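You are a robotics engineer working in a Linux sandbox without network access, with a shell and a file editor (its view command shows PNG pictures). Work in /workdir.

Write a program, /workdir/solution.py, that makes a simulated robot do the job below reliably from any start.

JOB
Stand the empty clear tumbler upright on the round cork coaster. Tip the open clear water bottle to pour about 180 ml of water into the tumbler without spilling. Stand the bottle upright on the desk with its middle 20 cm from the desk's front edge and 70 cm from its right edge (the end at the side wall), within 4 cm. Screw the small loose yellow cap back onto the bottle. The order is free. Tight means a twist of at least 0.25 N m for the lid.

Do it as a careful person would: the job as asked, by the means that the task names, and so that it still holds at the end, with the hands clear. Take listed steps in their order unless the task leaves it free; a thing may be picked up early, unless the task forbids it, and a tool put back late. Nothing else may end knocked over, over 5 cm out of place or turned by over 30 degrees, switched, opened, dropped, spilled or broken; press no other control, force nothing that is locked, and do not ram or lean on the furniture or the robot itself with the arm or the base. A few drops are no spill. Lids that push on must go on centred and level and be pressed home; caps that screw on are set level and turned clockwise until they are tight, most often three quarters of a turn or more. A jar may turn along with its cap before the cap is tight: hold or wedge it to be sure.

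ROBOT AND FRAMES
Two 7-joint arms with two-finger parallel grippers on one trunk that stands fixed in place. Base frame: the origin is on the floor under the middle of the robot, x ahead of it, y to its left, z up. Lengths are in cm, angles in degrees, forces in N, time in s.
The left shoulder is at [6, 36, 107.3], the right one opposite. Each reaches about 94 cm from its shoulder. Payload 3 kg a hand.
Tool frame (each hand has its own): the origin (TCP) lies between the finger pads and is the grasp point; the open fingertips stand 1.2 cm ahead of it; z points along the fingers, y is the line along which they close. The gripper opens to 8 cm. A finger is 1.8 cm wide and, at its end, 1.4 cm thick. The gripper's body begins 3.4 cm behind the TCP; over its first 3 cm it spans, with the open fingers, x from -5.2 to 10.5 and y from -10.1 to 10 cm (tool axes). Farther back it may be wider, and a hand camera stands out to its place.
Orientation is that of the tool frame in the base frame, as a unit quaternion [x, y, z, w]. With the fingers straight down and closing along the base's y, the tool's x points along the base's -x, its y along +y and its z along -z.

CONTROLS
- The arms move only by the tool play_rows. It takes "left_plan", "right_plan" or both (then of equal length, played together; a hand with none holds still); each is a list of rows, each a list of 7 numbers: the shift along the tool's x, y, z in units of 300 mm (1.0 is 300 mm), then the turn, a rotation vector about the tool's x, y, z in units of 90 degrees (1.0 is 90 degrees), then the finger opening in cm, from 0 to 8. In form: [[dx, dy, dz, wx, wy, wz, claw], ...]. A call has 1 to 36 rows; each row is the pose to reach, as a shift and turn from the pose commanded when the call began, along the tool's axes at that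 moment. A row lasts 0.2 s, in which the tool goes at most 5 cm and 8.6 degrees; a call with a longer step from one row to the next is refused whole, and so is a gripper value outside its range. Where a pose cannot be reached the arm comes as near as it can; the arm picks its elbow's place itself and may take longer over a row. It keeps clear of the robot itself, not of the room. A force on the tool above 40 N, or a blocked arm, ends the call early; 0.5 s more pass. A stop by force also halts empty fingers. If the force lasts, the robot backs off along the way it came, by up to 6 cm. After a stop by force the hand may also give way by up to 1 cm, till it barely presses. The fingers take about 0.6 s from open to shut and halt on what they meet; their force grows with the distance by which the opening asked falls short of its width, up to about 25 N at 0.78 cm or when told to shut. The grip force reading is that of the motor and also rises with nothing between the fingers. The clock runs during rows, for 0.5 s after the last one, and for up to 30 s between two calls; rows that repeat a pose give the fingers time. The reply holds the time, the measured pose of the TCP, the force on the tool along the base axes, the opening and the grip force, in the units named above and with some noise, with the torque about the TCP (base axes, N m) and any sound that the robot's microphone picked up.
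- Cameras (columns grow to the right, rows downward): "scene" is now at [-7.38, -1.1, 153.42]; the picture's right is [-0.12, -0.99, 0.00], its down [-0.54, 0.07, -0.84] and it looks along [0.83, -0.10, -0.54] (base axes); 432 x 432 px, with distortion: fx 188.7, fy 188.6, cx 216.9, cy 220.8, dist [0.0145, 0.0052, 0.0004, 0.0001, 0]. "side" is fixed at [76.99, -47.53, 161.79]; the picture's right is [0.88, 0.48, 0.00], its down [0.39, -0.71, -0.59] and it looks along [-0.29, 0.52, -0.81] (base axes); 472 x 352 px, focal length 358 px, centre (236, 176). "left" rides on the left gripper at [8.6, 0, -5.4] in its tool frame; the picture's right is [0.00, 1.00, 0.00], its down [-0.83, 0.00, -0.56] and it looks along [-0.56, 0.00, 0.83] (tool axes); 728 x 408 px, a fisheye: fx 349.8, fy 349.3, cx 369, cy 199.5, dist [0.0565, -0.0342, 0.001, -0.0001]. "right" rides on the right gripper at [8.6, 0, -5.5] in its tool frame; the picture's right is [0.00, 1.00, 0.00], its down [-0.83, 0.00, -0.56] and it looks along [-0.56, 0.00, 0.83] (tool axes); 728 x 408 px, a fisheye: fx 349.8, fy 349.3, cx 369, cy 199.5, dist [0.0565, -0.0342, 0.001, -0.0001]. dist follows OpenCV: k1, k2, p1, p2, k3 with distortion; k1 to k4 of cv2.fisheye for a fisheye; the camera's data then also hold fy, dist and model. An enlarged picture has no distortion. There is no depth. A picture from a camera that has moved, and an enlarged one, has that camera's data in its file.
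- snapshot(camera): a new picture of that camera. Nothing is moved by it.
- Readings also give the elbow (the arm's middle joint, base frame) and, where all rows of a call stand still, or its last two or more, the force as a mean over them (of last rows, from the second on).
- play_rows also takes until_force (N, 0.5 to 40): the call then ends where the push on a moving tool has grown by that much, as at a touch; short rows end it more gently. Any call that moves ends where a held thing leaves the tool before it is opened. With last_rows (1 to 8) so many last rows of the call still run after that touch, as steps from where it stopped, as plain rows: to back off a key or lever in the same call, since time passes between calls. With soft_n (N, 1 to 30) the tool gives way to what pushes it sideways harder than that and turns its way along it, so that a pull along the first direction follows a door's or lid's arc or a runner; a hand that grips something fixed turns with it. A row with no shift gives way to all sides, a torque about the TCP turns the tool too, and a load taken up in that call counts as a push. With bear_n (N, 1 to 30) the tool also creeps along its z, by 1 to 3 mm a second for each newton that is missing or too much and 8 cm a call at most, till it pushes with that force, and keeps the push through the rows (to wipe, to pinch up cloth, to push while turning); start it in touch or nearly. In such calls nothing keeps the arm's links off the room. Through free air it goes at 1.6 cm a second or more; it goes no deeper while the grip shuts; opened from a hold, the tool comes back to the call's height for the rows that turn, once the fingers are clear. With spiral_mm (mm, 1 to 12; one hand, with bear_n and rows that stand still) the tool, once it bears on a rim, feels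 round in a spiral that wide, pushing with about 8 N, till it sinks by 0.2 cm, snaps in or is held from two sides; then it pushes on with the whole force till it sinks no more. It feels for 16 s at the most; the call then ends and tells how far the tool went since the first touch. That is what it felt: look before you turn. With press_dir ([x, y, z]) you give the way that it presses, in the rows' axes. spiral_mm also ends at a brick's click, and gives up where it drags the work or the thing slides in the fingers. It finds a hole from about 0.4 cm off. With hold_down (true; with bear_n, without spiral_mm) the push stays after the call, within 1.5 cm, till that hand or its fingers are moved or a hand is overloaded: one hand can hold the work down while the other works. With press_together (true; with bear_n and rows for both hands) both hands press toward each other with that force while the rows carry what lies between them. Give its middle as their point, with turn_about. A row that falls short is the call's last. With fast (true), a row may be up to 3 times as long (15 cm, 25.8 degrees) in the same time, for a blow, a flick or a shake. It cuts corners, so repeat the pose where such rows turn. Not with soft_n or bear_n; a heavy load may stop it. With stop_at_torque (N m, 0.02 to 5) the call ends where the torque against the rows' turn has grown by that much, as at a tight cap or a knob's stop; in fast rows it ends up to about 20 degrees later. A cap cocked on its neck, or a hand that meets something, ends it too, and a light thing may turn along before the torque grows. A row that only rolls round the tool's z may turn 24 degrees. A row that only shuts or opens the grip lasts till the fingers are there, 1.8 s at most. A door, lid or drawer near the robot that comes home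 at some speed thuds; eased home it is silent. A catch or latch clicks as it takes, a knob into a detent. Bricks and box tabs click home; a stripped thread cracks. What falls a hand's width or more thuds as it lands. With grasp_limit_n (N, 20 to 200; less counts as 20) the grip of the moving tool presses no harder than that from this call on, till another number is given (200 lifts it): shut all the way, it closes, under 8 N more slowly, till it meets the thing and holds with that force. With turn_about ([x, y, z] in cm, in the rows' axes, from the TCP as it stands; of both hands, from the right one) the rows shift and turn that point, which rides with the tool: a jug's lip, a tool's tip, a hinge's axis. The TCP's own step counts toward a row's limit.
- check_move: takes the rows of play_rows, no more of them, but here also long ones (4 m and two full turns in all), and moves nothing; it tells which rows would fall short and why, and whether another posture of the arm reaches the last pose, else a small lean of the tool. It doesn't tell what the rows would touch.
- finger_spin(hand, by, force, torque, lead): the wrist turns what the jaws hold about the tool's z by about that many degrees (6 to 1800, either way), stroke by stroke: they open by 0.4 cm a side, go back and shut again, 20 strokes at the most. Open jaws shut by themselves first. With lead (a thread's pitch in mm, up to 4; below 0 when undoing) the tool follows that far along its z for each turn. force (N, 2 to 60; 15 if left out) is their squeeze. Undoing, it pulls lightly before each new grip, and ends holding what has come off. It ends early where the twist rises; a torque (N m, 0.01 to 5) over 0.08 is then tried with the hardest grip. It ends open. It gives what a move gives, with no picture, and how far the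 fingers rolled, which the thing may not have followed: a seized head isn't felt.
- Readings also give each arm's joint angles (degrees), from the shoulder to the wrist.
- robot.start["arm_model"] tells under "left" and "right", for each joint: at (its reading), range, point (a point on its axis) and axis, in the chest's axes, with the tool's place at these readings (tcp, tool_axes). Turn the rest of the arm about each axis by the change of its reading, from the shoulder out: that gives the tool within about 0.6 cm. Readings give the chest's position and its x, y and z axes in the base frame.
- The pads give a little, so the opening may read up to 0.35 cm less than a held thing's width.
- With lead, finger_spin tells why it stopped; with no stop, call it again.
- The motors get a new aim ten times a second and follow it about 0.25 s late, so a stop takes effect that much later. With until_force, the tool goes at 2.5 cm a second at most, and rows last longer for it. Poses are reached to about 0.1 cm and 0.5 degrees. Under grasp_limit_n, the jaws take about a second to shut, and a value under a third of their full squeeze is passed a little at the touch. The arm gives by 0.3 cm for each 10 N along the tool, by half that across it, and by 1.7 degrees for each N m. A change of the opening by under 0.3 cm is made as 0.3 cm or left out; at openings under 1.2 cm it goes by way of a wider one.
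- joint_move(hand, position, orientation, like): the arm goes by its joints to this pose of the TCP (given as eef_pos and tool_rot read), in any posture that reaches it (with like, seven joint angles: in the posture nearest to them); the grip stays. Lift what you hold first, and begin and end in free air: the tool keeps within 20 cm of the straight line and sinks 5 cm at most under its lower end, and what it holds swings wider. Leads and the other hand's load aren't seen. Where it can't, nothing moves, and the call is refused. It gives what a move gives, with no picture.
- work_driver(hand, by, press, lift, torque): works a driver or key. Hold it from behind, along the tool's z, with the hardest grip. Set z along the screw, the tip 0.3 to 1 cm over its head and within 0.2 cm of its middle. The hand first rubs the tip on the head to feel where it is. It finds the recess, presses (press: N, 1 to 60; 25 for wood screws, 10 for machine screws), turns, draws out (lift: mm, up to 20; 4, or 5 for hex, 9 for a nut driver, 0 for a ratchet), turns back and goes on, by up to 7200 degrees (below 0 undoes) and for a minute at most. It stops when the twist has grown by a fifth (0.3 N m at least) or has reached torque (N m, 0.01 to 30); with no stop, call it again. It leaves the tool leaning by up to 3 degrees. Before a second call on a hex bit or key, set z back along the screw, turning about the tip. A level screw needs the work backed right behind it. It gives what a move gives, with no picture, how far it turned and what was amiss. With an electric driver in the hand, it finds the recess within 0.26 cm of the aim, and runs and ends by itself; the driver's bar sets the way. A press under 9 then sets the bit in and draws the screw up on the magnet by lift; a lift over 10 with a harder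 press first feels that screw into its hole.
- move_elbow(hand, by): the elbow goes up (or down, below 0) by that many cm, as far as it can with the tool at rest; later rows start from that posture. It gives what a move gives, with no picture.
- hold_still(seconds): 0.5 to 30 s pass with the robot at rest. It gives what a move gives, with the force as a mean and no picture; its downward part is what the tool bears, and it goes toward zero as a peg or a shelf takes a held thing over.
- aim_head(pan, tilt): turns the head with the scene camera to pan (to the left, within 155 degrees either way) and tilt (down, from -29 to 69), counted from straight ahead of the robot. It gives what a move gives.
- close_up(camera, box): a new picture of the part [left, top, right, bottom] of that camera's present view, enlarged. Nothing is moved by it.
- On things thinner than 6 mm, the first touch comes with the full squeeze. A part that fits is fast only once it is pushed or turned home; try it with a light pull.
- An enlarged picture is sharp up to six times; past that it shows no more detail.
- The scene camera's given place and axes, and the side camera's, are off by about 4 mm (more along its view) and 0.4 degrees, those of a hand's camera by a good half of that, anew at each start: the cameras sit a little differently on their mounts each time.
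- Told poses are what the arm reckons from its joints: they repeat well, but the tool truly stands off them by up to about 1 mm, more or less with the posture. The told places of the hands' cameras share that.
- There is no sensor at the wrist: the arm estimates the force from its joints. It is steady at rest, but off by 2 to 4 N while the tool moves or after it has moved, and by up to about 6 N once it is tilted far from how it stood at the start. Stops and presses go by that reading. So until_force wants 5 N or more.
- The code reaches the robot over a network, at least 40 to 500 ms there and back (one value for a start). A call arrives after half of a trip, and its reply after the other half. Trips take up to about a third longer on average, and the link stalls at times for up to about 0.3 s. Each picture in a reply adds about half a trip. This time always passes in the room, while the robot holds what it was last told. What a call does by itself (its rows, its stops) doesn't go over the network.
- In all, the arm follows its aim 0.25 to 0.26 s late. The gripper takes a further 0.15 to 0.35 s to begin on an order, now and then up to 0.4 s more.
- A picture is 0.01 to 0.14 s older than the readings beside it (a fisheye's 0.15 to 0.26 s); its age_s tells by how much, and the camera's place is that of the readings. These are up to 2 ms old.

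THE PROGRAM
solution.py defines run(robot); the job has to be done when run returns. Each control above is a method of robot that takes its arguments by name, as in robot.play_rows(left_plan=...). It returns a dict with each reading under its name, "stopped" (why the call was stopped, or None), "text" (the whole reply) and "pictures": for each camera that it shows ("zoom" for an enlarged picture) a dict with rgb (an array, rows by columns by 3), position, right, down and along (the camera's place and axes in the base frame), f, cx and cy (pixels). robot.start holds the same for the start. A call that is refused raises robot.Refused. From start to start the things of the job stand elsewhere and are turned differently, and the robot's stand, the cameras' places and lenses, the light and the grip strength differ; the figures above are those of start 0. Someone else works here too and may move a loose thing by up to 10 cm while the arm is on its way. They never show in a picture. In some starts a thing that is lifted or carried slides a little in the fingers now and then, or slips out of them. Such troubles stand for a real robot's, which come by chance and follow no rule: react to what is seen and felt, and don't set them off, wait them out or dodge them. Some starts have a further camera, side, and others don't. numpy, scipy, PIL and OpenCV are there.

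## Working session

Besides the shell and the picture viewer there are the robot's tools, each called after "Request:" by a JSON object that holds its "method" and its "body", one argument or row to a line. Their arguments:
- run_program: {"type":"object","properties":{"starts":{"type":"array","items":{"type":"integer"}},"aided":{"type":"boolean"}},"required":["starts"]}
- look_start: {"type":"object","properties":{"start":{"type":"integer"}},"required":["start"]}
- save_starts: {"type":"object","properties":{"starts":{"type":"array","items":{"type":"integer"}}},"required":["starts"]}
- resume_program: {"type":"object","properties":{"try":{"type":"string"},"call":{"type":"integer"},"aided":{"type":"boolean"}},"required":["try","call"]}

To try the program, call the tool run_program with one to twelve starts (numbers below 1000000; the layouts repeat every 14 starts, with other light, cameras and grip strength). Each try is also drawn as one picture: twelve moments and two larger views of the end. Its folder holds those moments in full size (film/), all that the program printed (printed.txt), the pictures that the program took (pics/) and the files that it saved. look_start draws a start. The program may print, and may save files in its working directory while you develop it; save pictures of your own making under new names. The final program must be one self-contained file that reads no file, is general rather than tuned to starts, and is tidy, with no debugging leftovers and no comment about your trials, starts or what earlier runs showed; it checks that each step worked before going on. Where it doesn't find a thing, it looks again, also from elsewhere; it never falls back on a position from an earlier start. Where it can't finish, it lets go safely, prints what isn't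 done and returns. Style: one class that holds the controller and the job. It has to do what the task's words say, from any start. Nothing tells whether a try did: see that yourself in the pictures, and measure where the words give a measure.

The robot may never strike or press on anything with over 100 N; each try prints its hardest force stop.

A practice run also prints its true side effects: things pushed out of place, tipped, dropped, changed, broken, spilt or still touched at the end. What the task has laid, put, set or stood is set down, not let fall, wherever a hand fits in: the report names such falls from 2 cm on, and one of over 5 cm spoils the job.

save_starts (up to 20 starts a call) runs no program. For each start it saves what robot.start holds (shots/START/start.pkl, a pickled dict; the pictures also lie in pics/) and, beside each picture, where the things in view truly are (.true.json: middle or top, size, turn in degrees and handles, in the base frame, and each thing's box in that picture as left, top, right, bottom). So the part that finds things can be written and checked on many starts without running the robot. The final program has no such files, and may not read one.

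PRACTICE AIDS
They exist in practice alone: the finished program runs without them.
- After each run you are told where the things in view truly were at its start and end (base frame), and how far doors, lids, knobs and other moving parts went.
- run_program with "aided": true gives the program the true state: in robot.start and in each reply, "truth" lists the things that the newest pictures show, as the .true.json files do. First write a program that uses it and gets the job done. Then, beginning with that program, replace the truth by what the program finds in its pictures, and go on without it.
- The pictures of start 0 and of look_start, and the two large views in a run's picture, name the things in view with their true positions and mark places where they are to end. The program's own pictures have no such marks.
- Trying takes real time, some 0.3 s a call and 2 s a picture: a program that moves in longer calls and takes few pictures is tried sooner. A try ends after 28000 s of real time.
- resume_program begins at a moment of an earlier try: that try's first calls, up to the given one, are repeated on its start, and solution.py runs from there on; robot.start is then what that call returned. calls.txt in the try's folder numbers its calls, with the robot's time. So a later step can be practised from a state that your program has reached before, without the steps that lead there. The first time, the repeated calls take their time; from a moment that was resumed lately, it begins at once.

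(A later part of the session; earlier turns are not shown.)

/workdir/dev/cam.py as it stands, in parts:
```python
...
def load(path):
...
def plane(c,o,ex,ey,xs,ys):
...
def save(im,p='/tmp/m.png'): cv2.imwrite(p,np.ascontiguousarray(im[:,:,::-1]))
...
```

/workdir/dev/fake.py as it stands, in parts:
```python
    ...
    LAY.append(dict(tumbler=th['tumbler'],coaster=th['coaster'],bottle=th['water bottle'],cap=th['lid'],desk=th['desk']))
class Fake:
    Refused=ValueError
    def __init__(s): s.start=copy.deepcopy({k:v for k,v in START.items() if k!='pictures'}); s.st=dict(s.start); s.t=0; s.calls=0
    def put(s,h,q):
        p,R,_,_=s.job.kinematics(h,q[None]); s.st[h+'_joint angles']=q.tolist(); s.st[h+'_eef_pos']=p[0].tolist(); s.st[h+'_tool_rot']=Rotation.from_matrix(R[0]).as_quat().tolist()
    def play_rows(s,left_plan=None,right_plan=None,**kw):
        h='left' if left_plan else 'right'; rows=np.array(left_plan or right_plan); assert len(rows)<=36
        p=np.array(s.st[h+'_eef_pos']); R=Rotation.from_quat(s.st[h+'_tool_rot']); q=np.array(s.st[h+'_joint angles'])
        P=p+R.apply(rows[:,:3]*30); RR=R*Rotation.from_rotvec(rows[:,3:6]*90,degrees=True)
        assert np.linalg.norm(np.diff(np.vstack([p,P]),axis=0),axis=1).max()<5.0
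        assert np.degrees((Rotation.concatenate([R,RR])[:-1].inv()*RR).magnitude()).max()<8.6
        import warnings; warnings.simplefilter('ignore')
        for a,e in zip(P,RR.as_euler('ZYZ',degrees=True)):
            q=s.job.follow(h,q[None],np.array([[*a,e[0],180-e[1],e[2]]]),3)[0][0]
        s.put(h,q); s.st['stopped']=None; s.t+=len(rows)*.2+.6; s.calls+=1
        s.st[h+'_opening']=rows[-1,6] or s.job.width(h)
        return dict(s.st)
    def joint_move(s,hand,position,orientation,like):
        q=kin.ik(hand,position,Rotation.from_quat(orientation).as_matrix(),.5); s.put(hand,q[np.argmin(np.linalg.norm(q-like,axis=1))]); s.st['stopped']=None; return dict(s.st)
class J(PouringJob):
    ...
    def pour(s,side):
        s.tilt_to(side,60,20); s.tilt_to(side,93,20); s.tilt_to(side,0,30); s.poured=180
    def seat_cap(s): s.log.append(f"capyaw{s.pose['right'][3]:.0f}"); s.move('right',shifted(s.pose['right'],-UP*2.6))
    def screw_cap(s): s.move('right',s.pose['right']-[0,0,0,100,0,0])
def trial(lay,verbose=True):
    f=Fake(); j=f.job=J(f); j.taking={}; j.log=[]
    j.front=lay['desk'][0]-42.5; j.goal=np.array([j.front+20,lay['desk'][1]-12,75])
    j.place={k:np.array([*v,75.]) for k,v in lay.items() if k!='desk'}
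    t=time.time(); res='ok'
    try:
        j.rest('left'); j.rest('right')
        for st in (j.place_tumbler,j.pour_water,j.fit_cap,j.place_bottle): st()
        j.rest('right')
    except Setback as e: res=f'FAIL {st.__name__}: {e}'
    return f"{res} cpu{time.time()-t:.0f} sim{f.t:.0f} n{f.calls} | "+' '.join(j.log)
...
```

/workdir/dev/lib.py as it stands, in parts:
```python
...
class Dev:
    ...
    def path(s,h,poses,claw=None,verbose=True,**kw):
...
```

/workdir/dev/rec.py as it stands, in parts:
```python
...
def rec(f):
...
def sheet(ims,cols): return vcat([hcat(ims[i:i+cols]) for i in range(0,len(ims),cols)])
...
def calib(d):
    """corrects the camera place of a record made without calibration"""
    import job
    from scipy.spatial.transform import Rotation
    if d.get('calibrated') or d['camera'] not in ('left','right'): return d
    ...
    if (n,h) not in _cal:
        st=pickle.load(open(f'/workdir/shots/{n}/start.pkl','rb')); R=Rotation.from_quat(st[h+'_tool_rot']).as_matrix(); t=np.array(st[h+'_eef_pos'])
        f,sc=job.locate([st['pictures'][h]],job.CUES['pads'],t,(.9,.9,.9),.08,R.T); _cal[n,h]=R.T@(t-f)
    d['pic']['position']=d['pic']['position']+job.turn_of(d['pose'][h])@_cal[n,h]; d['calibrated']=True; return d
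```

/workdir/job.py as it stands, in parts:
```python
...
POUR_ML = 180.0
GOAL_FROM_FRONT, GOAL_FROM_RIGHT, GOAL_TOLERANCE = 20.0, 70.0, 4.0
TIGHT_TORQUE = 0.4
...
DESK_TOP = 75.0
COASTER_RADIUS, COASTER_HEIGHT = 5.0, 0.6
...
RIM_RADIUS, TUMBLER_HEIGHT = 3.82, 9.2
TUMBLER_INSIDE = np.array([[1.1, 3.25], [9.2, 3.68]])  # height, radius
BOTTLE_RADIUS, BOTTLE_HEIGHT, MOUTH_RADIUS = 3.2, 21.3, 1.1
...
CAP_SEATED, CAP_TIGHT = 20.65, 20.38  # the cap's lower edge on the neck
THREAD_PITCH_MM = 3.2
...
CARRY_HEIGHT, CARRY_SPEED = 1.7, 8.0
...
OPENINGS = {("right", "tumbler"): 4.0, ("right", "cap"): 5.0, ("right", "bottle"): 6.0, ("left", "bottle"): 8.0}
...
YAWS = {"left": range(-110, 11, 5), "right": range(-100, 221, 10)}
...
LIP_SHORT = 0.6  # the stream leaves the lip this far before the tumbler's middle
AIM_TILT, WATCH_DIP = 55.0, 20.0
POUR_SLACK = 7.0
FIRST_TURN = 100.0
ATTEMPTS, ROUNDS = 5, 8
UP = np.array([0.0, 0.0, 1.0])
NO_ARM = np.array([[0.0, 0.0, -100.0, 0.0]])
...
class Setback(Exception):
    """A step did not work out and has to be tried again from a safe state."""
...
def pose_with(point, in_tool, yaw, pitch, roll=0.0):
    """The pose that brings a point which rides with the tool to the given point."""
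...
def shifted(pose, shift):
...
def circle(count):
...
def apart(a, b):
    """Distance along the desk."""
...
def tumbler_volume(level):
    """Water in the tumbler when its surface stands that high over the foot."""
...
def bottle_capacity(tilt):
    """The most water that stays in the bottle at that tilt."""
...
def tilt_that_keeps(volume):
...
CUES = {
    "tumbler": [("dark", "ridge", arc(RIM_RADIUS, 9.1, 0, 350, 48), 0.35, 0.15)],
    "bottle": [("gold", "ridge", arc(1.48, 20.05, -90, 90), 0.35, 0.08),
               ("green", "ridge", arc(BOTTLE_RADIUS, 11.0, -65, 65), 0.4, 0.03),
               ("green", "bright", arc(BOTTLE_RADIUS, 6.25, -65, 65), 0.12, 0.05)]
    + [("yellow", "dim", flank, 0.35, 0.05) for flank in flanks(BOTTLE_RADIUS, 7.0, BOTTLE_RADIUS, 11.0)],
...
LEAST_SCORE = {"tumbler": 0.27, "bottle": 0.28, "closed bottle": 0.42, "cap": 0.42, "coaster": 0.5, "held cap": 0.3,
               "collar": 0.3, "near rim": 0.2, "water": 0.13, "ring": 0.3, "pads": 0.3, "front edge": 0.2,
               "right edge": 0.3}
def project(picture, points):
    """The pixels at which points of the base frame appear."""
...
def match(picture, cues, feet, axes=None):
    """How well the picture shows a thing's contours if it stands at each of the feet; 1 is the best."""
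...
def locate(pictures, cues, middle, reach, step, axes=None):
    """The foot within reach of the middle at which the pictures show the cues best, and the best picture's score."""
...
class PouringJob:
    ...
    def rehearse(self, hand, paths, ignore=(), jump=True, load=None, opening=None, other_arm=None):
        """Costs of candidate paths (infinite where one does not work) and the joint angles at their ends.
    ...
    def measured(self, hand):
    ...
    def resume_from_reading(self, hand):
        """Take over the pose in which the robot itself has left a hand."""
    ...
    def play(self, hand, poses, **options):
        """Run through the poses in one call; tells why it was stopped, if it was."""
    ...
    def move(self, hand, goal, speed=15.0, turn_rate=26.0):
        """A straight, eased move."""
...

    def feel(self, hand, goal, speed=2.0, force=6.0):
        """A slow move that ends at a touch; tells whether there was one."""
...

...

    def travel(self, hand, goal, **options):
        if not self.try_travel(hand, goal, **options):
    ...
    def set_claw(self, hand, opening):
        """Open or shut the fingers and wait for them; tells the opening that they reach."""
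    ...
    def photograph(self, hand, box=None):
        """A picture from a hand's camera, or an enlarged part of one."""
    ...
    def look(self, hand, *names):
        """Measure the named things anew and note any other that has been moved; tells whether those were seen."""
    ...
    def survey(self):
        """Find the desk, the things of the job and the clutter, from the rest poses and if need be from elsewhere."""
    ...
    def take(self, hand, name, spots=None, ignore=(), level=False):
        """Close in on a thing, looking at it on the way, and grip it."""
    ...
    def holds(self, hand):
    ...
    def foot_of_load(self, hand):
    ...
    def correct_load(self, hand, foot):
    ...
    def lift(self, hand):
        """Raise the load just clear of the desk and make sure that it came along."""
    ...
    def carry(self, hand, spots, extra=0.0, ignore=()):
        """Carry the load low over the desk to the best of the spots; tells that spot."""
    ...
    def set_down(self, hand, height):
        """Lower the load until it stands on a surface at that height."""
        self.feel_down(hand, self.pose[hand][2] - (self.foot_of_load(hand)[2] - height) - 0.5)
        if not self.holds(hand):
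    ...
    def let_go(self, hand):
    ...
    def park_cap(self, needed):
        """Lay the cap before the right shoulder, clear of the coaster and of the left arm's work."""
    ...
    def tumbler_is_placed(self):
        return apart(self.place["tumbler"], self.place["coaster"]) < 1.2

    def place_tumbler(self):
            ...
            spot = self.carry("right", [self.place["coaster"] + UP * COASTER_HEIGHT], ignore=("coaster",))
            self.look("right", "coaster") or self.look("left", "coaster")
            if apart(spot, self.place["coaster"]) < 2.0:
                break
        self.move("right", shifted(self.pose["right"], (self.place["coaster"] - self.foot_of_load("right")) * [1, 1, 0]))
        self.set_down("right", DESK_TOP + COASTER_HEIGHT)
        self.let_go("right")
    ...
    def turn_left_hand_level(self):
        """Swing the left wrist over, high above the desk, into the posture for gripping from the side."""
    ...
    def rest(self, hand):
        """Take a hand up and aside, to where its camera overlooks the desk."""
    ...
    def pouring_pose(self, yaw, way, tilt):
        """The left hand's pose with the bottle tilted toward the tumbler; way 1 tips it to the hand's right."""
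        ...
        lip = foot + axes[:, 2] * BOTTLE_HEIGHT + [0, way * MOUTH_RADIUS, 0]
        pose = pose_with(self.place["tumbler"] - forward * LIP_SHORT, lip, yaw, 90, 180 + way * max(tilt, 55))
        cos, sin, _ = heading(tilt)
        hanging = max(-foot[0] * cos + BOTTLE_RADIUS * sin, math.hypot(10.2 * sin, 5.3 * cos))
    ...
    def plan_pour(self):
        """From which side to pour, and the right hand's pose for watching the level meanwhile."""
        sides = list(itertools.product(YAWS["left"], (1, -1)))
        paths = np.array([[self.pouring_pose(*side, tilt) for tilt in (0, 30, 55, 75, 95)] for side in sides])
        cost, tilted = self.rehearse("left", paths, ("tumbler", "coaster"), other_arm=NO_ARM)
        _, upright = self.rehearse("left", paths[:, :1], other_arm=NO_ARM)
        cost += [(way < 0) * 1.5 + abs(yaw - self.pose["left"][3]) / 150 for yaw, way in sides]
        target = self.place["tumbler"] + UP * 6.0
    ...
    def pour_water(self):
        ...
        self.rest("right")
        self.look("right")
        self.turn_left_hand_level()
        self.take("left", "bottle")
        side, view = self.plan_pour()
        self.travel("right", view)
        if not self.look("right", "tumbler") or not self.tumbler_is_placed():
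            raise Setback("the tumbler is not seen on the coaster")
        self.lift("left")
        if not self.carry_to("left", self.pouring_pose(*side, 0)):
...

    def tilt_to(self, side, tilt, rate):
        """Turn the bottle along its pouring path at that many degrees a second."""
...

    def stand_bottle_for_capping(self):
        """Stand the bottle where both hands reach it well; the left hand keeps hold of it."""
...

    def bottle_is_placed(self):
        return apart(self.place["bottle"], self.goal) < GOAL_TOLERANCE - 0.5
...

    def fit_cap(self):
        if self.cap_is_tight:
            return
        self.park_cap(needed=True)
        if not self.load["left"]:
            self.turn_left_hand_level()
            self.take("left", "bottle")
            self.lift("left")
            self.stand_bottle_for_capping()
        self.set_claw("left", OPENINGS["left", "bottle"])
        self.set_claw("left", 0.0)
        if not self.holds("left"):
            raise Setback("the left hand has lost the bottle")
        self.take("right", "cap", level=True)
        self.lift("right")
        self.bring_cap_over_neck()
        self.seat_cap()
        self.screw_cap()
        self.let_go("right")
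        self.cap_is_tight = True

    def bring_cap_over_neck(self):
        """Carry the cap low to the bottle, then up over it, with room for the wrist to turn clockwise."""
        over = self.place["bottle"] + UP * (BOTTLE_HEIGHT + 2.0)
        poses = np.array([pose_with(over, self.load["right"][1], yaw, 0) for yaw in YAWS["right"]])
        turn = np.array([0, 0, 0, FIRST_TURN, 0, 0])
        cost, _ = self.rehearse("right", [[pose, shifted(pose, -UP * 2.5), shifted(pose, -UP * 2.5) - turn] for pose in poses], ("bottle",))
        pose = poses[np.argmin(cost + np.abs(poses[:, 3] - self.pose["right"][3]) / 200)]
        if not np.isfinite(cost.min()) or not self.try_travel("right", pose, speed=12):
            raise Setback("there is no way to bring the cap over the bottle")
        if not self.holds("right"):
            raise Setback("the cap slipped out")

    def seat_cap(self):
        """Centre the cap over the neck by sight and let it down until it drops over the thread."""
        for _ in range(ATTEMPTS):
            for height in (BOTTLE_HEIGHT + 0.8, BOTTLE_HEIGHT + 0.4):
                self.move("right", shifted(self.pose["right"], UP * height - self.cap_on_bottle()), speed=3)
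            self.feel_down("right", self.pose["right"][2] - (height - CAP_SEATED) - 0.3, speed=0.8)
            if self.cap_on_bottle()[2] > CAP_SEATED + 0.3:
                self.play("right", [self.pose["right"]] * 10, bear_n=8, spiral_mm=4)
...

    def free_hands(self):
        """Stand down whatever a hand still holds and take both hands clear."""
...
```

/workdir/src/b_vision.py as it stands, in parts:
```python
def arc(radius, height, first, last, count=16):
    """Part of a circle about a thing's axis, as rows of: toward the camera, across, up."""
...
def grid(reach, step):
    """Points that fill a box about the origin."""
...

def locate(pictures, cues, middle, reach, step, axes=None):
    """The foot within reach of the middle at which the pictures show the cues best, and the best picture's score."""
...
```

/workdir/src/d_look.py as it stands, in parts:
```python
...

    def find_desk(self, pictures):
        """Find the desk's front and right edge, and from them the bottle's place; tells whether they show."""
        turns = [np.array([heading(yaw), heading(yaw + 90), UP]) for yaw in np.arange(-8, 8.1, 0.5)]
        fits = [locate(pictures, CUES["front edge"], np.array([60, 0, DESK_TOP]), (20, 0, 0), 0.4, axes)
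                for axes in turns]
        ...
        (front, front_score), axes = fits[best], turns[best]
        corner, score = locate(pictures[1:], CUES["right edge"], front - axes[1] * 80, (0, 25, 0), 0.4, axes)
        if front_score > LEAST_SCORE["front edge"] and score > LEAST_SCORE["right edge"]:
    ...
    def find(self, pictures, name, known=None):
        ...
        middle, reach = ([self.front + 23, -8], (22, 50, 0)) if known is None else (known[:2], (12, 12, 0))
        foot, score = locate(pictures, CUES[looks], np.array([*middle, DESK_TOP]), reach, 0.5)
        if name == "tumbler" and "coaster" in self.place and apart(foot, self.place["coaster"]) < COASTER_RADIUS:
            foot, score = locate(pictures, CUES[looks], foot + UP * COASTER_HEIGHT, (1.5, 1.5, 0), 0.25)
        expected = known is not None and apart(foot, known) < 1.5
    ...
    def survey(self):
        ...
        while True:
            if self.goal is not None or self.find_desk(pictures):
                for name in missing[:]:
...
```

View /tmp/m.png

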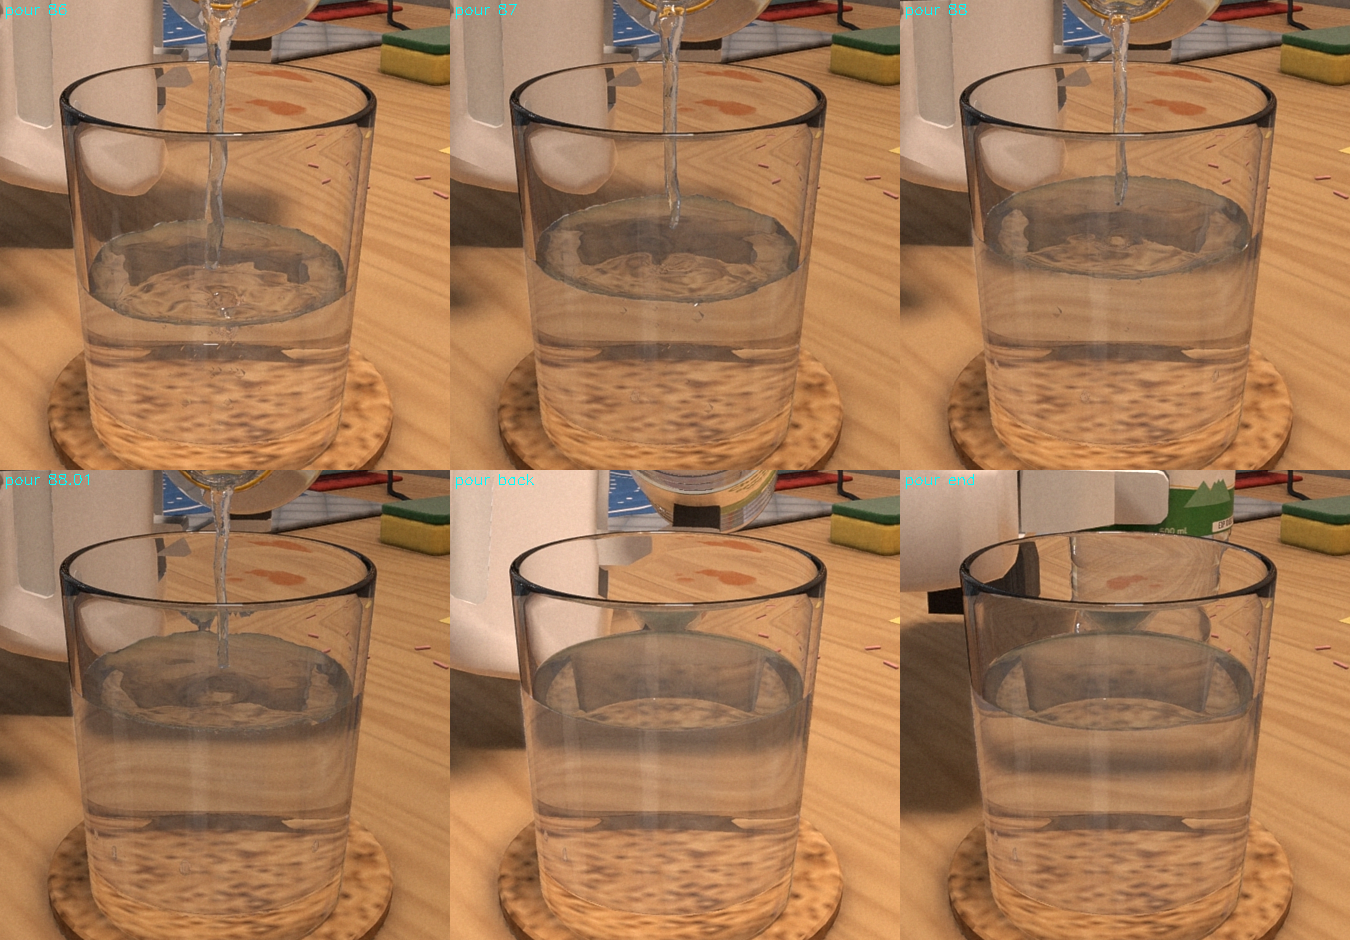

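```bash
cd /workdir; grep -h poured runs/01[45]_*/printed.txt; python - <<'EOF'
def sub(f,a,b,n=1):
    s=open(f).read(); assert s.count(a)>=1,(f,a); open(f,'w').write(s.replace(a,b,n))
C='src/c_control.py'
s=open(C).read(); i=s.index('    def feel(self'); j=s.index('    def travel(self')
s=s[:i]+'''    def feel_down(self, hand, height, beyond=0.0, speed=1.5):
        """Lower the TCP to a height, or that much beyond, until it touches; tells how far above the height it stays.

        The force is only an estimate, so an early touch counts only if it is felt twice.
        """
        goal, before = shifted(self.pose[hand], UP * (height - beyond - self.pose[hand][2])), np.inf
        while True:
            count = min(36, max(2, math.ceil(5 * abs(self.pose[hand][2] - goal[2]) / speed)))
            touched = self.play(hand, np.linspace(self.pose[hand], goal, count + 1)[1:], until_force=6)
            left = self.pose[hand][2] - height
            if not touched or left < 0.3 or before - left < 0.3:
                return left
            before = left

'''+s[j:]
open(C,'w').write(s)
sub('src/e_handle.py','self.pose[hand][2] - (self.foot_of_load(hand)[2] - height) - 0.5)','self.pose[hand][2] - (self.foot_of_load(hand)[2] - height), beyond=1.5)')
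sub('src/b_vision.py','"near rim": 0.2, "water": 0.13,','"near rim": 0.45, "tumbler wall": 0.2, "water": 0.16,')

F='src/f_job.py'
s=open(F).read()
s=s.replace('''        return apart(self.place["tumbler"], self.place["coaster"]) < 1.2''','''        return apart(self.place["tumbler"], self.place["coaster"]) < COASTER_RADIUS - TUMBLER_INSIDE[0, 1]''')
s=s.replace('''            self.look("right", "coaster") or self.look("left", "coaster")
            if apart(spot, self.place["coaster"]) < 2.0:
                break
        self.move("right", shifted(self.pose["right"], (self.place["coaster"] - self.foot_of_load("right")) * [1, 1, 0]))
''','''            if not (self.look("right", "coaster") or self.look("left", "coaster")):
                raise Setback("the coaster is no longer where it was seen")
            if apart(spot, self.place["coaster"]) < 0.5:
                break
''')
s=s.replace('''        pose = pose_with(self.place["tumbler"] - forward * LIP_SHORT, lip, yaw, 90, 180 + way * max(tilt, 55))
''','''        short = LIP_SHORT + 4.0 * max(0.0, 1 - tilt / 45)
        pose = pose_with(self.place["tumbler"] - forward * short, lip, yaw, 90, 180 + way * max(tilt, AIM_TILT))
''')
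s=s.replace('for tilt in (0, 30, 55, 75, 95)]','for tilt in (0, 30, AIM_TILT, 75, 95)]')
s=s.replace('''        _, upright = self.rehearse("left", paths[:, :1], other_arm=NO_ARM)
        cost += [(way''','''        upright_cost, upright = self.rehearse("left", paths[:, :1], other_arm=NO_ARM)
        cost += upright_cost / 2 + [(way''')
s=s.replace('''        side, view = self.plan_pour()
        self.travel("right", view)
        if not self.look("right", "tumbler") or not self.tumbler_is_placed():
            raise Setback("the tumbler is not seen on the coaster")
''','''        self.look("right")
        if not self.tumbler_is_placed():
            raise Setback("the tumbler is no longer on the coaster")
        side, view = self.plan_pour()
        self.travel("right", view)
''')
i=s.index('    def tilt_to(self'); j=s.index('    def stand_bottle_for_capping')
s=s[:i]+'''    def pour(self, side):
        """Tilt the bottle by ever smaller steps while watching the level, and in the end turn it upright again."""
        try:
            self.tilt_to(side, AIM_TILT, 15)
            view = self.aim_lip()
            kept = bottle_capacity(AIM_TILT)
            while self.poured < POUR_ML - POUR_SLACK:
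                rise = 0.0
                while self.poured + rise < POUR_ML:
                    step = np.clip((POUR_ML - 35 - self.poured) / 2.5, 3, 22)
                    kept -= step
                    if kept < (30 if self.poured else 150):
                        raise Setback("no water is seen to flow")
                    self.tilt_to(side, tilt_that_keeps(kept), 8)
                    rise = self.read_level(*view, step)
                self.tilt_to(side, tilt_that_keeps(kept) - 12, 20)
                self.state = self.robot.hold_still(seconds=1.0)
                self.read_level(*view, 0.0)
                kept += rise
        finally:
            self.tilt_to(side, 0, 20)

    def tilt_to(self, side, tilt, rate):
        """Turn the bottle along its pouring path at up to that many degrees a second."""
        now = (self.pose["left"][5] - 180) * side[1]
        count = min(36, max(3, math.ceil(abs(tilt - now) / rate * 5)))
        poses = np.array([self.pouring_pose(*side, angle) for angle in np.linspace(now, tilt, count + 1)[1:]])
        stopped = self.play("left", poses)
        if stopped:
            raise Setback(stopped)

    def aim_lip(self):
        """Before any water flows, see that the tumbler is still there and how the bottle lies in the fingers.

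        Gives the part of the picture that shows the tumbler, and its foot as that picture has it.
        """
        picture, tumbler = self.photograph("right"), self.place["tumbler"]
        tool = self.measured("left")[1]
        along = tool @ self.load["left"][2][:, 2]
        axes = np.array([tool[:, 2], np.cross(along, tool[:, 2]), along])
        foot, score = locate([picture], CUES["ring"], self.foot_of_load("left"), (2.5, 0, 2.5), 0.15, axes)
        if score > LEAST_SCORE["ring"]:
            self.correct_load("left", foot)
        box = self.box_around(picture, tumbler + UP * 7, 130)
        picture = self.photograph("right", box)
        foot, score = locate([picture], CUES["near rim"] + CUES["tumbler wall"], tumbler, (5, 5, 0), 0.25)
        if score < LEAST_SCORE["tumbler wall"] or apart(foot, tumbler) > 1.8:
            raise Setback("the tumbler is not seen under the lip")
        foot, score = locate([picture], CUES["near rim"], tumbler, (0, 0, 0.4), 0.05)
        return box, foot if score > LEAST_SCORE["near rim"] else tumbler

    def read_level(self, box, foot, step):
        """Update the amount in the tumbler after that much more was tipped out; tells by how much it rose."""
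        levels = np.arange(1.75, TUMBLER_HEIGHT - 0.6, 0.03)
        volumes = np.array([tumbler_volume(level) for level in levels])
        scores = match(self.photograph("right", box), CUES["water"], foot + levels[:, None] * UP)
        scores -= 0.12 * ((volumes < self.poured - 10) | (volumes > self.poured + step + 30))
        before = self.poured
        if scores.max() > LEAST_SCORE["water"]:
            self.poured = volumes[np.argmax(scores)]
        elif self.poured:
            self.poured += step
        return max(self.poured - before, 0.0)

'''+s[j:]
i=s.index('    def bottle_is_placed')
s=s[:i]
open(F,'w').write(s)

G='src/g_rest.py'
s=open(G).read(); j=s.index('    def free_hands')
s='''    def fit_cap(self):
        if self.cap_is_tight:
            return
        self.park_cap(needed=True)
        if not self.load["left"]:
            self.turn_left_hand_level()
            self.take("left", "bottle")
            self.lift("left")
            self.stand_bottle_for_capping()
        self.set_claw("left", OPENINGS["left", "bottle"])  # lets the bottle settle upright
        self.set_claw("left", 0.0)
        if not self.holds("left"):
            raise Setback("the left hand has lost the bottle")
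        self.take("right", "cap", level=True)
        self.lift("right")
        self.bring_cap_over_neck()
        box = self.box_around(self.photograph("right"), self.foot_of_load("right") - UP, 110)
        if not self.see_cap(box, neck_reach=2.0):
            raise Setback("the cap is not seen over the neck")
        above = self.pose["right"]
        for _ in range(ATTEMPTS):
            if self.seat_cap(box) and self.screw_cap(box):
                self.cap_is_tight = True
                return self.let_go("right")
            self.move("right", shifted(self.pose["right"], UP * (above[2] - self.pose["right"][2])), speed=2)
            self.move("right", above)
        raise Setback("the cap does not go on")

    def bring_cap_over_neck(self):
        """Carry the cap low to the bottle, then up over it, with room for the wrist to turn clockwise."""
        over = self.place["bottle"] + UP * (BOTTLE_HEIGHT + 2.0)
        poses = np.array([pose_with(over, self.load["right"][1], yaw, 0) for yaw in YAWS["right"]])
        down = np.array([0, 0, -2.5, 0, 0, 0])
        paths = [[pose, pose + down, pose + down - [0, 0, 0, FIRST_TURN, 0, 0]] for pose in poses]
        cost, _ = self.rehearse("right", paths, ("bottle",))
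        start, goal = self.pose["right"], poses[np.argmin(cost + np.abs(poses[:, 3] - self.pose["right"][3]) / 200)]
        beside = start + (goal - start) * [1, 1, 0, 1, 0, 0] * max(0.0, 1 - 17 / apart(start, goal))
        if self.rehearse("right", [[beside]], jump=False)[0][0] < 3:
            self.move("right", beside, CARRY_SPEED)
        if not np.isfinite(cost.min()) or not self.try_travel("right", goal, speed=12):
            raise Setback("there is no way to bring the cap over the bottle")
        if not self.holds("right"):
            raise Setback("the cap slipped out")

    def see_cap(self, box, neck_reach=None):
        """Measure the cap between the fingers and, within that reach, the neck; tells whether they show."""
        picture = self.photograph("right", box)
        cap, score = locate([picture], CUES["held cap"], self.foot_of_load("right"), (0.7, 0.7, 1.0), 0.07)
        if score < LEAST_SCORE["held cap"]:
            return False
        if neck_reach:
            foot, score = locate([picture], CUES["collar"], self.place["bottle"], (neck_reach, neck_reach, 0.3), 0.07)
            if score < LEAST_SCORE["collar"]:
                return False
            self.place["bottle"] = foot
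        self.correct_load("right", cap)
        return True

    def cap_on_bottle(self):
        """The middle of the cap's lower edge, counted from the bottle's foot."""
        return self.foot_of_load("right") - self.place["bottle"]

    def seat_cap(self, box):
        """Centre the cap by sight and let it down; tells whether it has dropped over the neck."""
        for gap in (0.8, 0.4):
            self.move("right", shifted(self.pose["right"], UP * (BOTTLE_HEIGHT + gap) - self.cap_on_bottle()), speed=3)
            self.see_cap(box, neck_reach=0.6)
        self.move("right", shifted(self.pose["right"], -self.cap_on_bottle() * [1, 1, 0]))
        self.feel_down("right", self.pose["right"][2] - self.cap_on_bottle()[2] + CAP_SEATED, beyond=0.3, speed=0.8)
        self.see_cap(box, neck_reach=0.6)
        if self.cap_on_bottle()[2] > CAP_SEATED + 0.3:
            self.play("right", [self.pose["right"]] * 10, bear_n=8, spiral_mm=4)
            self.see_cap(box, neck_reach=0.6)
        return self.cap_on_bottle()[2] < CAP_SEATED + 0.3

    def screw_cap(self, box):
        """Start the thread under a light push, then turn until tight; a cap that jams is taken off again."""
        seated, axis, yaw = self.cap_on_bottle()[2], self.foot_of_load("right"), self.pose["right"][3]
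        poses = [pose_with(axis, self.load["right"][1], yaw - turn, 0) for turn in np.linspace(0, FIRST_TURN, 17)[1:]]
        self.play("right", poses, bear_n=5, stop_at_torque=0.3)
        axis = self.foot_of_load("right")
        self.set_claw("right", OPENINGS["right", "cap"])
        self.move("right", shifted(self.pose["right"], (axis - self.measured("right")[0]) * [1, 1, 0]))
        self.correct_load("right", axis)
        firm = self.spin_cap(720, TIGHT_TORQUE)
        self.see_cap(box)
        if firm and self.cap_on_bottle()[2] < seated - (CAP_SEATED - CAP_TIGHT) / 2:
            return True
        self.spin_cap(-540)
        self.set_claw("right", 0.0)
        return False

    def spin_cap(self, angle, torque=1.0):
        """Turn the cap along its thread; tells whether the twist rose to that torque."""
        self.state = self.robot.finger_spin(hand="right", by=angle, lead=math.copysign(THREAD_PITCH_MM, angle),
                                            torque=torque, force=25)
        self.resume_from_reading("right")
        return "torque asked for" in self.state["text"]

    def bottle_spots(self):
        """The points at the bottle's place that the coaster leaves free, the nearest first."""
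        offsets = np.vstack([[0, 0, 0]] + [radius * circle(12) for radius in (1.0, 2.0, 3.0)])
        free = apart(self.goal + offsets, self.place["coaster"]) > COASTER_RADIUS + BOTTLE_RADIUS + 0.8
        return (self.goal + offsets[free])[:4]

    def bottle_is_placed(self):
        miss = apart(self.place["bottle"], self.goal)
        return miss < GOAL_TOLERANCE and any(miss < apart(self.bottle_spots()[:1], self.goal) + 1.5)

    def place_bottle(self):
        """The right hand takes the bottle by its cap before the left one lets go of it."""
        if self.bottle_is_placed():
            return
        spots = self.bottle_spots()
        if not len(spots):
            raise Setback("the coaster lies on the bottle's place")
        self.take("right", "bottle", spots)
        if self.load["left"]:
            self.let_go("left")
            self.rest("left")
        self.lift("right")
        self.look("left")
        self.carry("right", spots, extra=2 * apart(spots, self.goal), ignore=("coaster",))
        self.set_down("right", DESK_TOP)
        self.let_go("right")
        if not (self.look("right", "bottle") and self.bottle_is_placed()):
            raise Setback("the bottle is not seen at its place")

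'''+s[j:]
open(G,'w').write(s)
EOF
python - <<'EOF'
def sub(f,a,b,n=1):
    s=open(f).read(); assert s.count(a)>=1,(f,a); open(f,'w').write(s.replace(a,b,n))
F='/workdir/dev/fake.py'
s=open(F).read(); i=s.index('    def seat_cap(s)'); j=s.index('def trial')
s=s[:i]+'''    def photograph(s,*a): return None
    def box_around(s,*a): return None
    def see_cap(s,*a,**k): return True
    def seat_cap(s,box): s.log.append(f"capyaw{s.pose['right'][3]:.0f}"); s.move('right',shifted(s.pose['right'],-UP*2.6)); return True
    def screw_cap(s,box): s.move('right',s.pose['right']-[0,0,0,100,0,0]); return True
    def feel_down(s,hand,height,beyond=0,speed=1): return super().feel_down(hand,height,0,speed)
'''+s[j:]
s=s.replace("    t=time.time(); res='ok'","    j.wall=lay['desk'][1]-82; j.room=ROOM\n    t=time.time(); res='ok'")
s=s.replace("class Fake:","ROOM=np.load('/workdir/dev/room.npy')\nclass Fake:")
open(F,'w').write(s)
EOF
cd /workdir; python build.py; cat > dev/evalsurvey.py <<'EOF'
import sys,json,os; os.environ['OMP_NUM_THREADS']='1'; sys.path.insert(0,'/workdir/dev')
from rec import *
import job,time
from job import *
from multiprocessing import Pool
cv2.setNumThreads(1); np.set_printoptions(precision=1)
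class R:
    def __init__(s,st): s.start=st
    def snapshot(s,camera): return s.start
    def play_rows(s,**k): return s.start
class J(PouringJob):
    def try_travel(s,*a,**k): return False
def one(n):
    st=pickle.load(open(f'/workdir/shots/{n}/start.pkl','rb')); j=J(R(st)); lay={}; t=time.time()
    for f in glob.glob(f'/workdir/shots/{n}/pics/*.true.json'):
        for th in json.load(open(f))['things']: lay[{'water bottle':'bottle','lid':'cap'}.get(th['name'],th['name'])]=np.array(th.get('centre',th.get('top'))[:2])
    try: j.survey(); res=''
    except Setback as e: res=str(e)
    return n,res,j.goal[:2]-(lay['desk']-[22.5,12]),{k:round(float(apart(v,lay[k])),1) for k,v in j.place.items() if k in lay},j.room,time.time()-t
if __name__=='__main__':
    with Pool(2) as Q: out=Q.map(one,range(40))
    G=np.array([o[2] for o in out]); print('goal err mean',G.mean(0),'sd',G.std(0),'max',np.abs(G).max(0),'cpu',max(o[5] for o in out))
    for o in out:
        if o[1] or max(o[3].values())>.7: print(*o[:4])
    save(sheet([cv2.cvtColor(cv2.resize(np.uint8(np.clip(o[4]*20,0,255))[::-1,::-1],None,fx=2,fy=2,interpolation=0),cv2.COLOR_GRAY2RGB)//2+60 for o in out[:28]],4))
    np.save('/workdir/dev/room.npy',out[0][4])
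EOF
python dev/evalsurvey.py
```

```text
[127] t=197 poured (-40, 1) [76.9, 98.2] [84.1  10.81 77.26]
[85] t=138 w=440 poured (-70, 1) [77.1, 98.4] [75.08 18.37 77.16]
[83] t=169 w=575 poured (-45, 1) [77.2, 98.5] [70.7  8.2 77.2]
[104] t=172 w=492 poured (-30, 1) [77.1, 98.5] [90.8  5.5 77.2]
[130] t=216 w=638 poured (-45, 1) [76.1, 97.6] [87.36 14.38 77.19]
goal err mean [0.  0.1] sd [0.3 0.4] max [1.  0.9] cpu 3.9101953506469727
12 nowhere to be seen: tumbler [0.2 0.8] {'coaster': 0.2, 'bottle': 0.3, 'cap': 0.0}
22  [ 0.2 -0.2] {'coaster': 0.1, 'tumbler': 23.8, 'bottle': 0.3, 'cap': 0.1}
```

View /tmp/m.png

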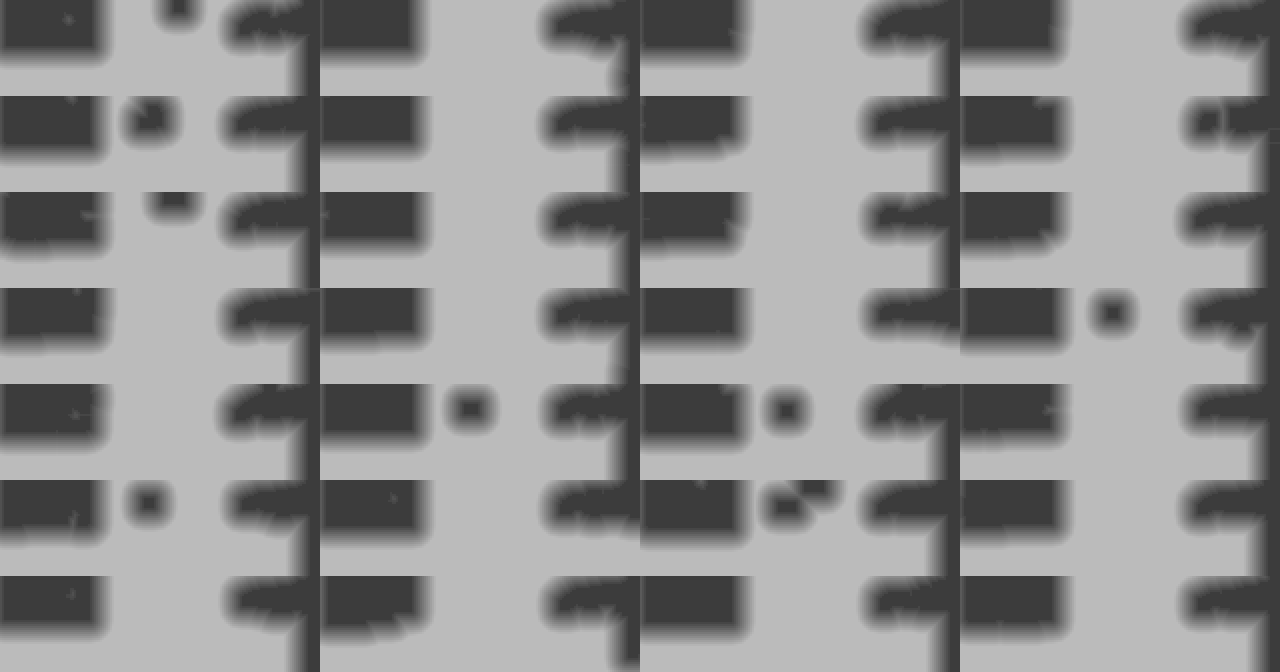

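```bash
cd /workdir; cat > /tmp/b.py <<'EOF'
import sys; sys.path.insert(0,'/workdir/dev')
from evalshots import *
ims=[]
for n in (12,22):
    P,lay,_=start(n); f=np.array([*lay['tumbler'],75.]); front=lay['desk'][0]-42.5
    b,s=locate(P,CUES['tumbler'],np.array([front+23,-8,75]),(22,50,0),.5); b2,s2=locate(P,CUES['tumbler'],f,(1,1,0),.25)
    print(n,f,b,s,[match(p,CUES['tumbler'],b[None]) for p in P],b2,[match(p,CUES['tumbler'],b2[None]) for p in P])
    for p in P:
        im=p['rgb'].copy()
        for q,c in ((b,(255,0,0)),(f,(0,255,0))):
            for u in project(p,q+circle(12)*4.6+UP*9.1): cv2.circle(im,tuple(u.astype(int).tolist()),1,c,-1)
        ims.append(im)
save(sheet(ims,2))
EOF
python /tmp/b.py
```

```text
12 [ 62.5 -18.5  75. ] [ 62.31 -18.75  75.  ] 0.36414614 [array([0.36], dtype=float32), array([0.], dtype=float32)] [ 62.31 -18.75  75.  ] [array([0.36], dtype=float32), array([0.], dtype=float32)]
22 [ 80.1 -18.6  75. ] [ 79.94 -18.75  75.  ] 0.2925608 [array([0.29], dtype=float32), array([0.01], dtype=float32)] [ 79.91 -18.73  75.  ] [array([0.31], dtype=float32), array([-0.], dtype=float32)]
```

View /tmp/m.png

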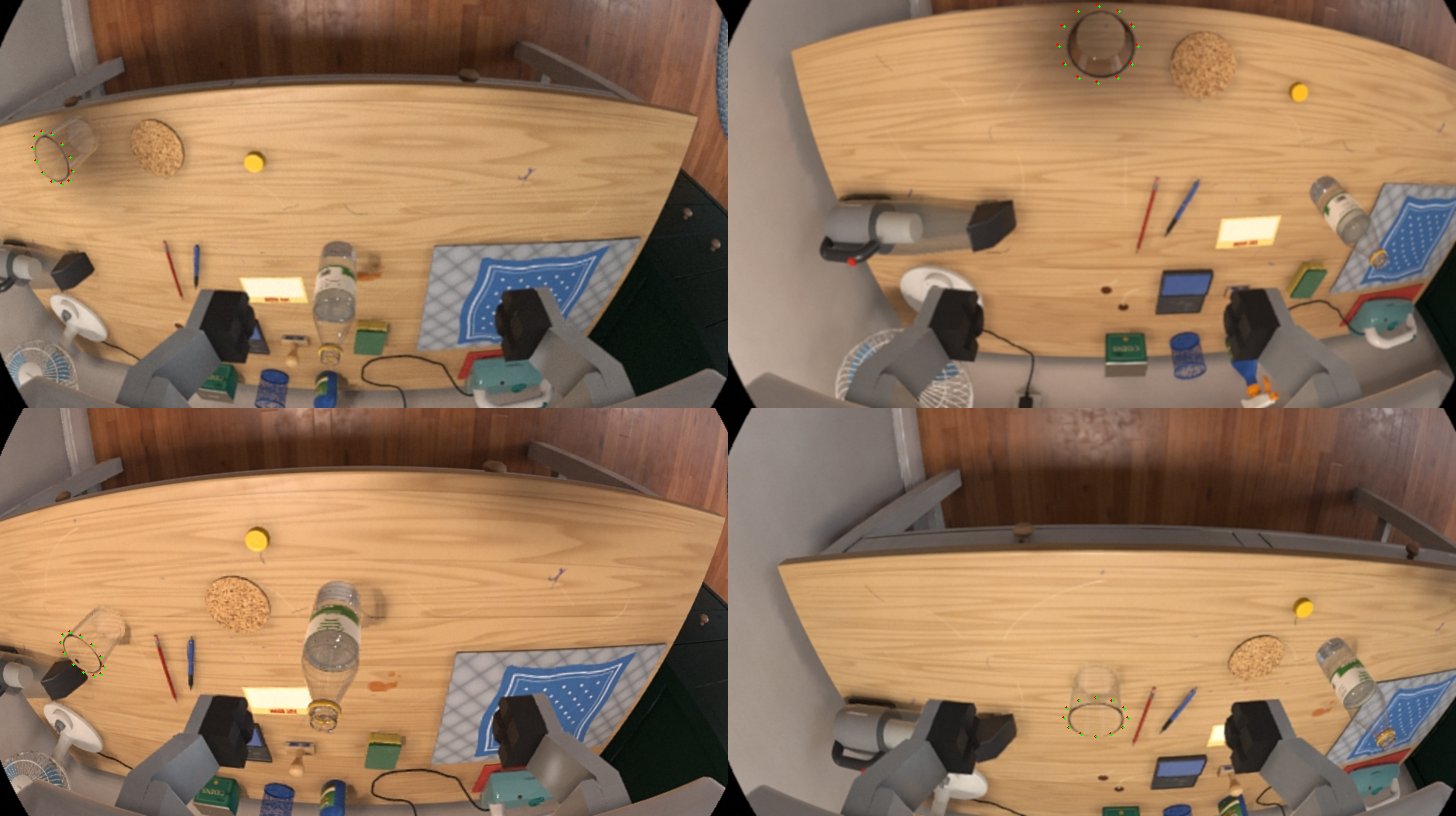

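```bash
cd /workdir; cat > /tmp/b.py <<'EOF'
import sys; sys.path.insert(0,'/workdir/dev')
from evalshots import *
ims=[]
for n in (12,22,8):
    P,lay,cal=start(n); f=np.array([*lay['tumbler'],75.]); p=P[1]
    st=pickle.load(open(f'/workdir/shots/{n}/start.pkl','rb'))
    print(n,cal,p['position']-st['pictures']['right']['position'],P[0]['position']-st['pictures']['left']['position'],locate([p],CUES['tumbler'],f,(1.5,1.5,0),.1),f,[locate([p],CUES[k],np.array([*lay[k],75]),(1.5,1.5,0),.1)[0][:2]-lay[k] for k in ('cap','coaster')])
    im=plane(p,f+UP*9.1,[0,1,0],[1,0,0],np.arange(-6,6,.03),np.arange(-6,6,.03)).copy(); cv2.circle(im,(200,200),int(3.82/.03),(0,255,0),1); ims.append(im)
save(sheet(ims,3))
EOF
python /tmp/b.py
```

```text
12 [np.float32(0.46987447), np.float32(0.44543275)] [-0.25 -0.28  0.32] [-0.21 -0.13  0.17] (array([ 62.42, -18.35,  75.  ]), np.float32(0.3617564)) [ 62.5 -18.5  75. ] [array([0.03, 0.49]), array([-0.2 ,  0.09])]
22 [np.float32(0.48683882), np.float32(0.4752411)] [-0.08 -0.18  0.16] [-0.25 -0.11  0.28] (array([ 80.36, -18.73,  75.  ]), np.float32(0.3846277)) [ 80.1 -18.6  75. ] [array([0.26, 0.07]), array([ 0.08, -0.07])]
8 [np.float32(0.508526), np.float32(0.49402228)] [ 0.36  0.11 -0.13] [ 0.38 -0.02 -0.36] (array([ 79.91, -18.54,  75.  ]), np.float32(0.49663782)) [ 80.1 -18.6  75. ] [array([-0.12,  0.16]), array([-0.35,  0.05])]
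```

View /tmp/m.png

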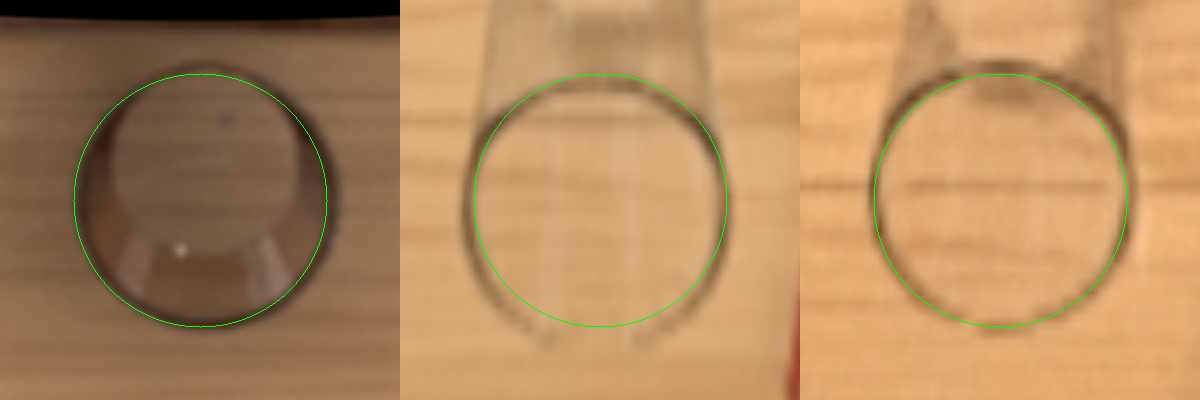

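```bash
cd /workdir; python - <<'EOF'
import re
def sub(f,a,b,n=1):
    s=open(f).read(); assert s.count(a)>=1,(f,a); open(f,'w').write(s.replace(a,b,n))
V='src/b_vision.py'
s=open(V).read(); i=s.index('def locate(')
s=s[:i]+'''def locate(picture, cues, middle, reach, step, axes=None):
    """The foot within reach of the middle at which the picture shows the cues best, and its score."""
    directions = np.eye(3) if axes is None else axes
    feet = middle + grid(reach, step) @ directions
    for _ in range(4):
        scores = match(picture, cues, feet, axes)
        best = feet[np.argsort(-scores)[:12]]
        feet = (best[:, None] + grid(np.sign(reach) * step, step / 2) @ directions).reshape(-1, 3)
        step /= 2
    return best[0], scores.max()


def locate_in_all(pictures, cues, middle, reach):
    """The foot on which several pictures agree most, and the best single score."""
    candidates = [locate(picture, cues, middle, reach, 0.33)[0] for picture in pictures]
    fits = [[locate(picture, cues, foot, (0.5, 0.5, 0), 0.25) for picture in pictures] for foot in candidates]
    feet, scores = map(np.array, zip(*max(fits, key=lambda fit: sum(score for _, score in fit))))
    return np.average(feet, axis=0, weights=np.maximum(scores, 0.01) ** 4), scores.max()
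'''
open(V,'w').write(s)
for f in ('src/d_look.py','src/f_job.py','src/g_rest.py'):
    s=open(f).read(); s=s.replace('locate([picture],','locate(picture,'); open(f,'w').write(s)
D='src/d_look.py'
sub(D,'def find_desk(self, pictures):','def find_desk(self, picture):')
sub(D,'locate(pictures, CUES["front edge"]','locate(picture, CUES["front edge"]')
sub(D,'locate(pictures[1:], CUES["right edge"]','locate(picture, CUES["right edge"]')
sub(D,'self.find_desk(pictures):','self.find_desk(pictures[-1]):')
sub(D,'locate(pictures, CUES[looks], np.array([*middle, DESK_TOP]), reach, 0.5)','locate_in_all(pictures, CUES[looks], np.array([*middle, DESK_TOP]), reach)')
sub(D,'locate(pictures, CUES[looks], foot + UP * COASTER_HEIGHT, (1.5, 1.5, 0), 0.25)','locate_in_all(pictures, CUES[looks], foot + UP * COASTER_HEIGHT, (1.5, 1.5, 0))')
for f in ('dev/rec.py','dev/evalshots.py','dev/evallook.py'):
    s=open(f).read(); s=s.replace('locate([p],','locate(p,').replace("locate([st['pictures'][h]],","locate(st['pictures'][h],"); open(f,'w').write(s)
EOF
python build.py; cat > /tmp/b.py <<'EOF'
import sys; sys.path.insert(0,'/workdir/dev')
from evalshots import *
VAR={(r,z,b):[("dark","ridge",arc(r,z,0,350,48),b,.15)] for r,z,b in ((3.82,9.1,.35),(3.9,9.1,.35),(3.95,9.1,.35),(3.9,9.1,.5),(3.9,9.2,.35))}
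def one(n):
    P,lay,cal=start(n); f=np.array([*lay['tumbler'],75.]); o=[]
    for k,c in VAR.items():
        t=[locate(p,c,f,(1,1,0),.25) for p in P]
        G=np.array([lay['desk'][0]-19.5,-8,75])+grid((22,50,0),.5); G=G[apart(G,f)>5]; fs=[]
        for p in P:
            s=match(p,c,G); fs.append(max(locate(p,c,G[i],(.3,.3,0),.15)[1] for i in np.argsort(-s)[:4]))
        o.append([t[0][1],t[1][1],*fs,apart(t[1][0],f)])
    return o
with Pool(2) as Q: R=np.array(Q.map(one,range(40)))
for i,k in enumerate(VAR):
    r=R[:,i]; print(k,'left',np.sort(r[:,0])[[0,2,20]],'right',np.sort(r[:,1])[[0,2,20]],'best',np.sort(r[:,:2].max(1))[:3],'false',np.sort(r[:,2:4].max(1))[::-1][[0,1,2,20]],'err',np.sort(r[:,4])[[20,-1]])
EOF
python /tmp/b.py
```

```text
(3.82, 9.1, 0.35) left [0.17 0.31 0.47] right [0.36 0.41 0.59] best [0.38 0.41 0.42] false [0.3  0.29 0.28 0.22] err [0.23 0.44]
(3.9, 9.1, 0.35) left [0.2  0.36 0.54] right [0.22 0.46 0.63] best [0.43 0.46 0.48] false [0.31 0.3  0.3  0.22] err [0.22 0.46]
(3.95, 9.1, 0.35) left [0.17 0.33 0.51] right [0.15 0.42 0.59] best [0.38 0.42 0.46] false [0.29 0.29 0.29 0.23] err [0.2  0.49]
(3.9, 9.1, 0.5) left [0.29 0.4  0.59] right [0.32 0.53 0.67] best [0.47 0.53 0.53] false [0.35 0.32 0.31 0.27] err [0.21 0.42]
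(3.9, 9.2, 0.35) left [0.2  0.36 0.53] right [0.21 0.46 0.63] best [0.42 0.46 0.48] false [0.31 0.3  0.3  0.22] err [0.26 0.5 ]
```

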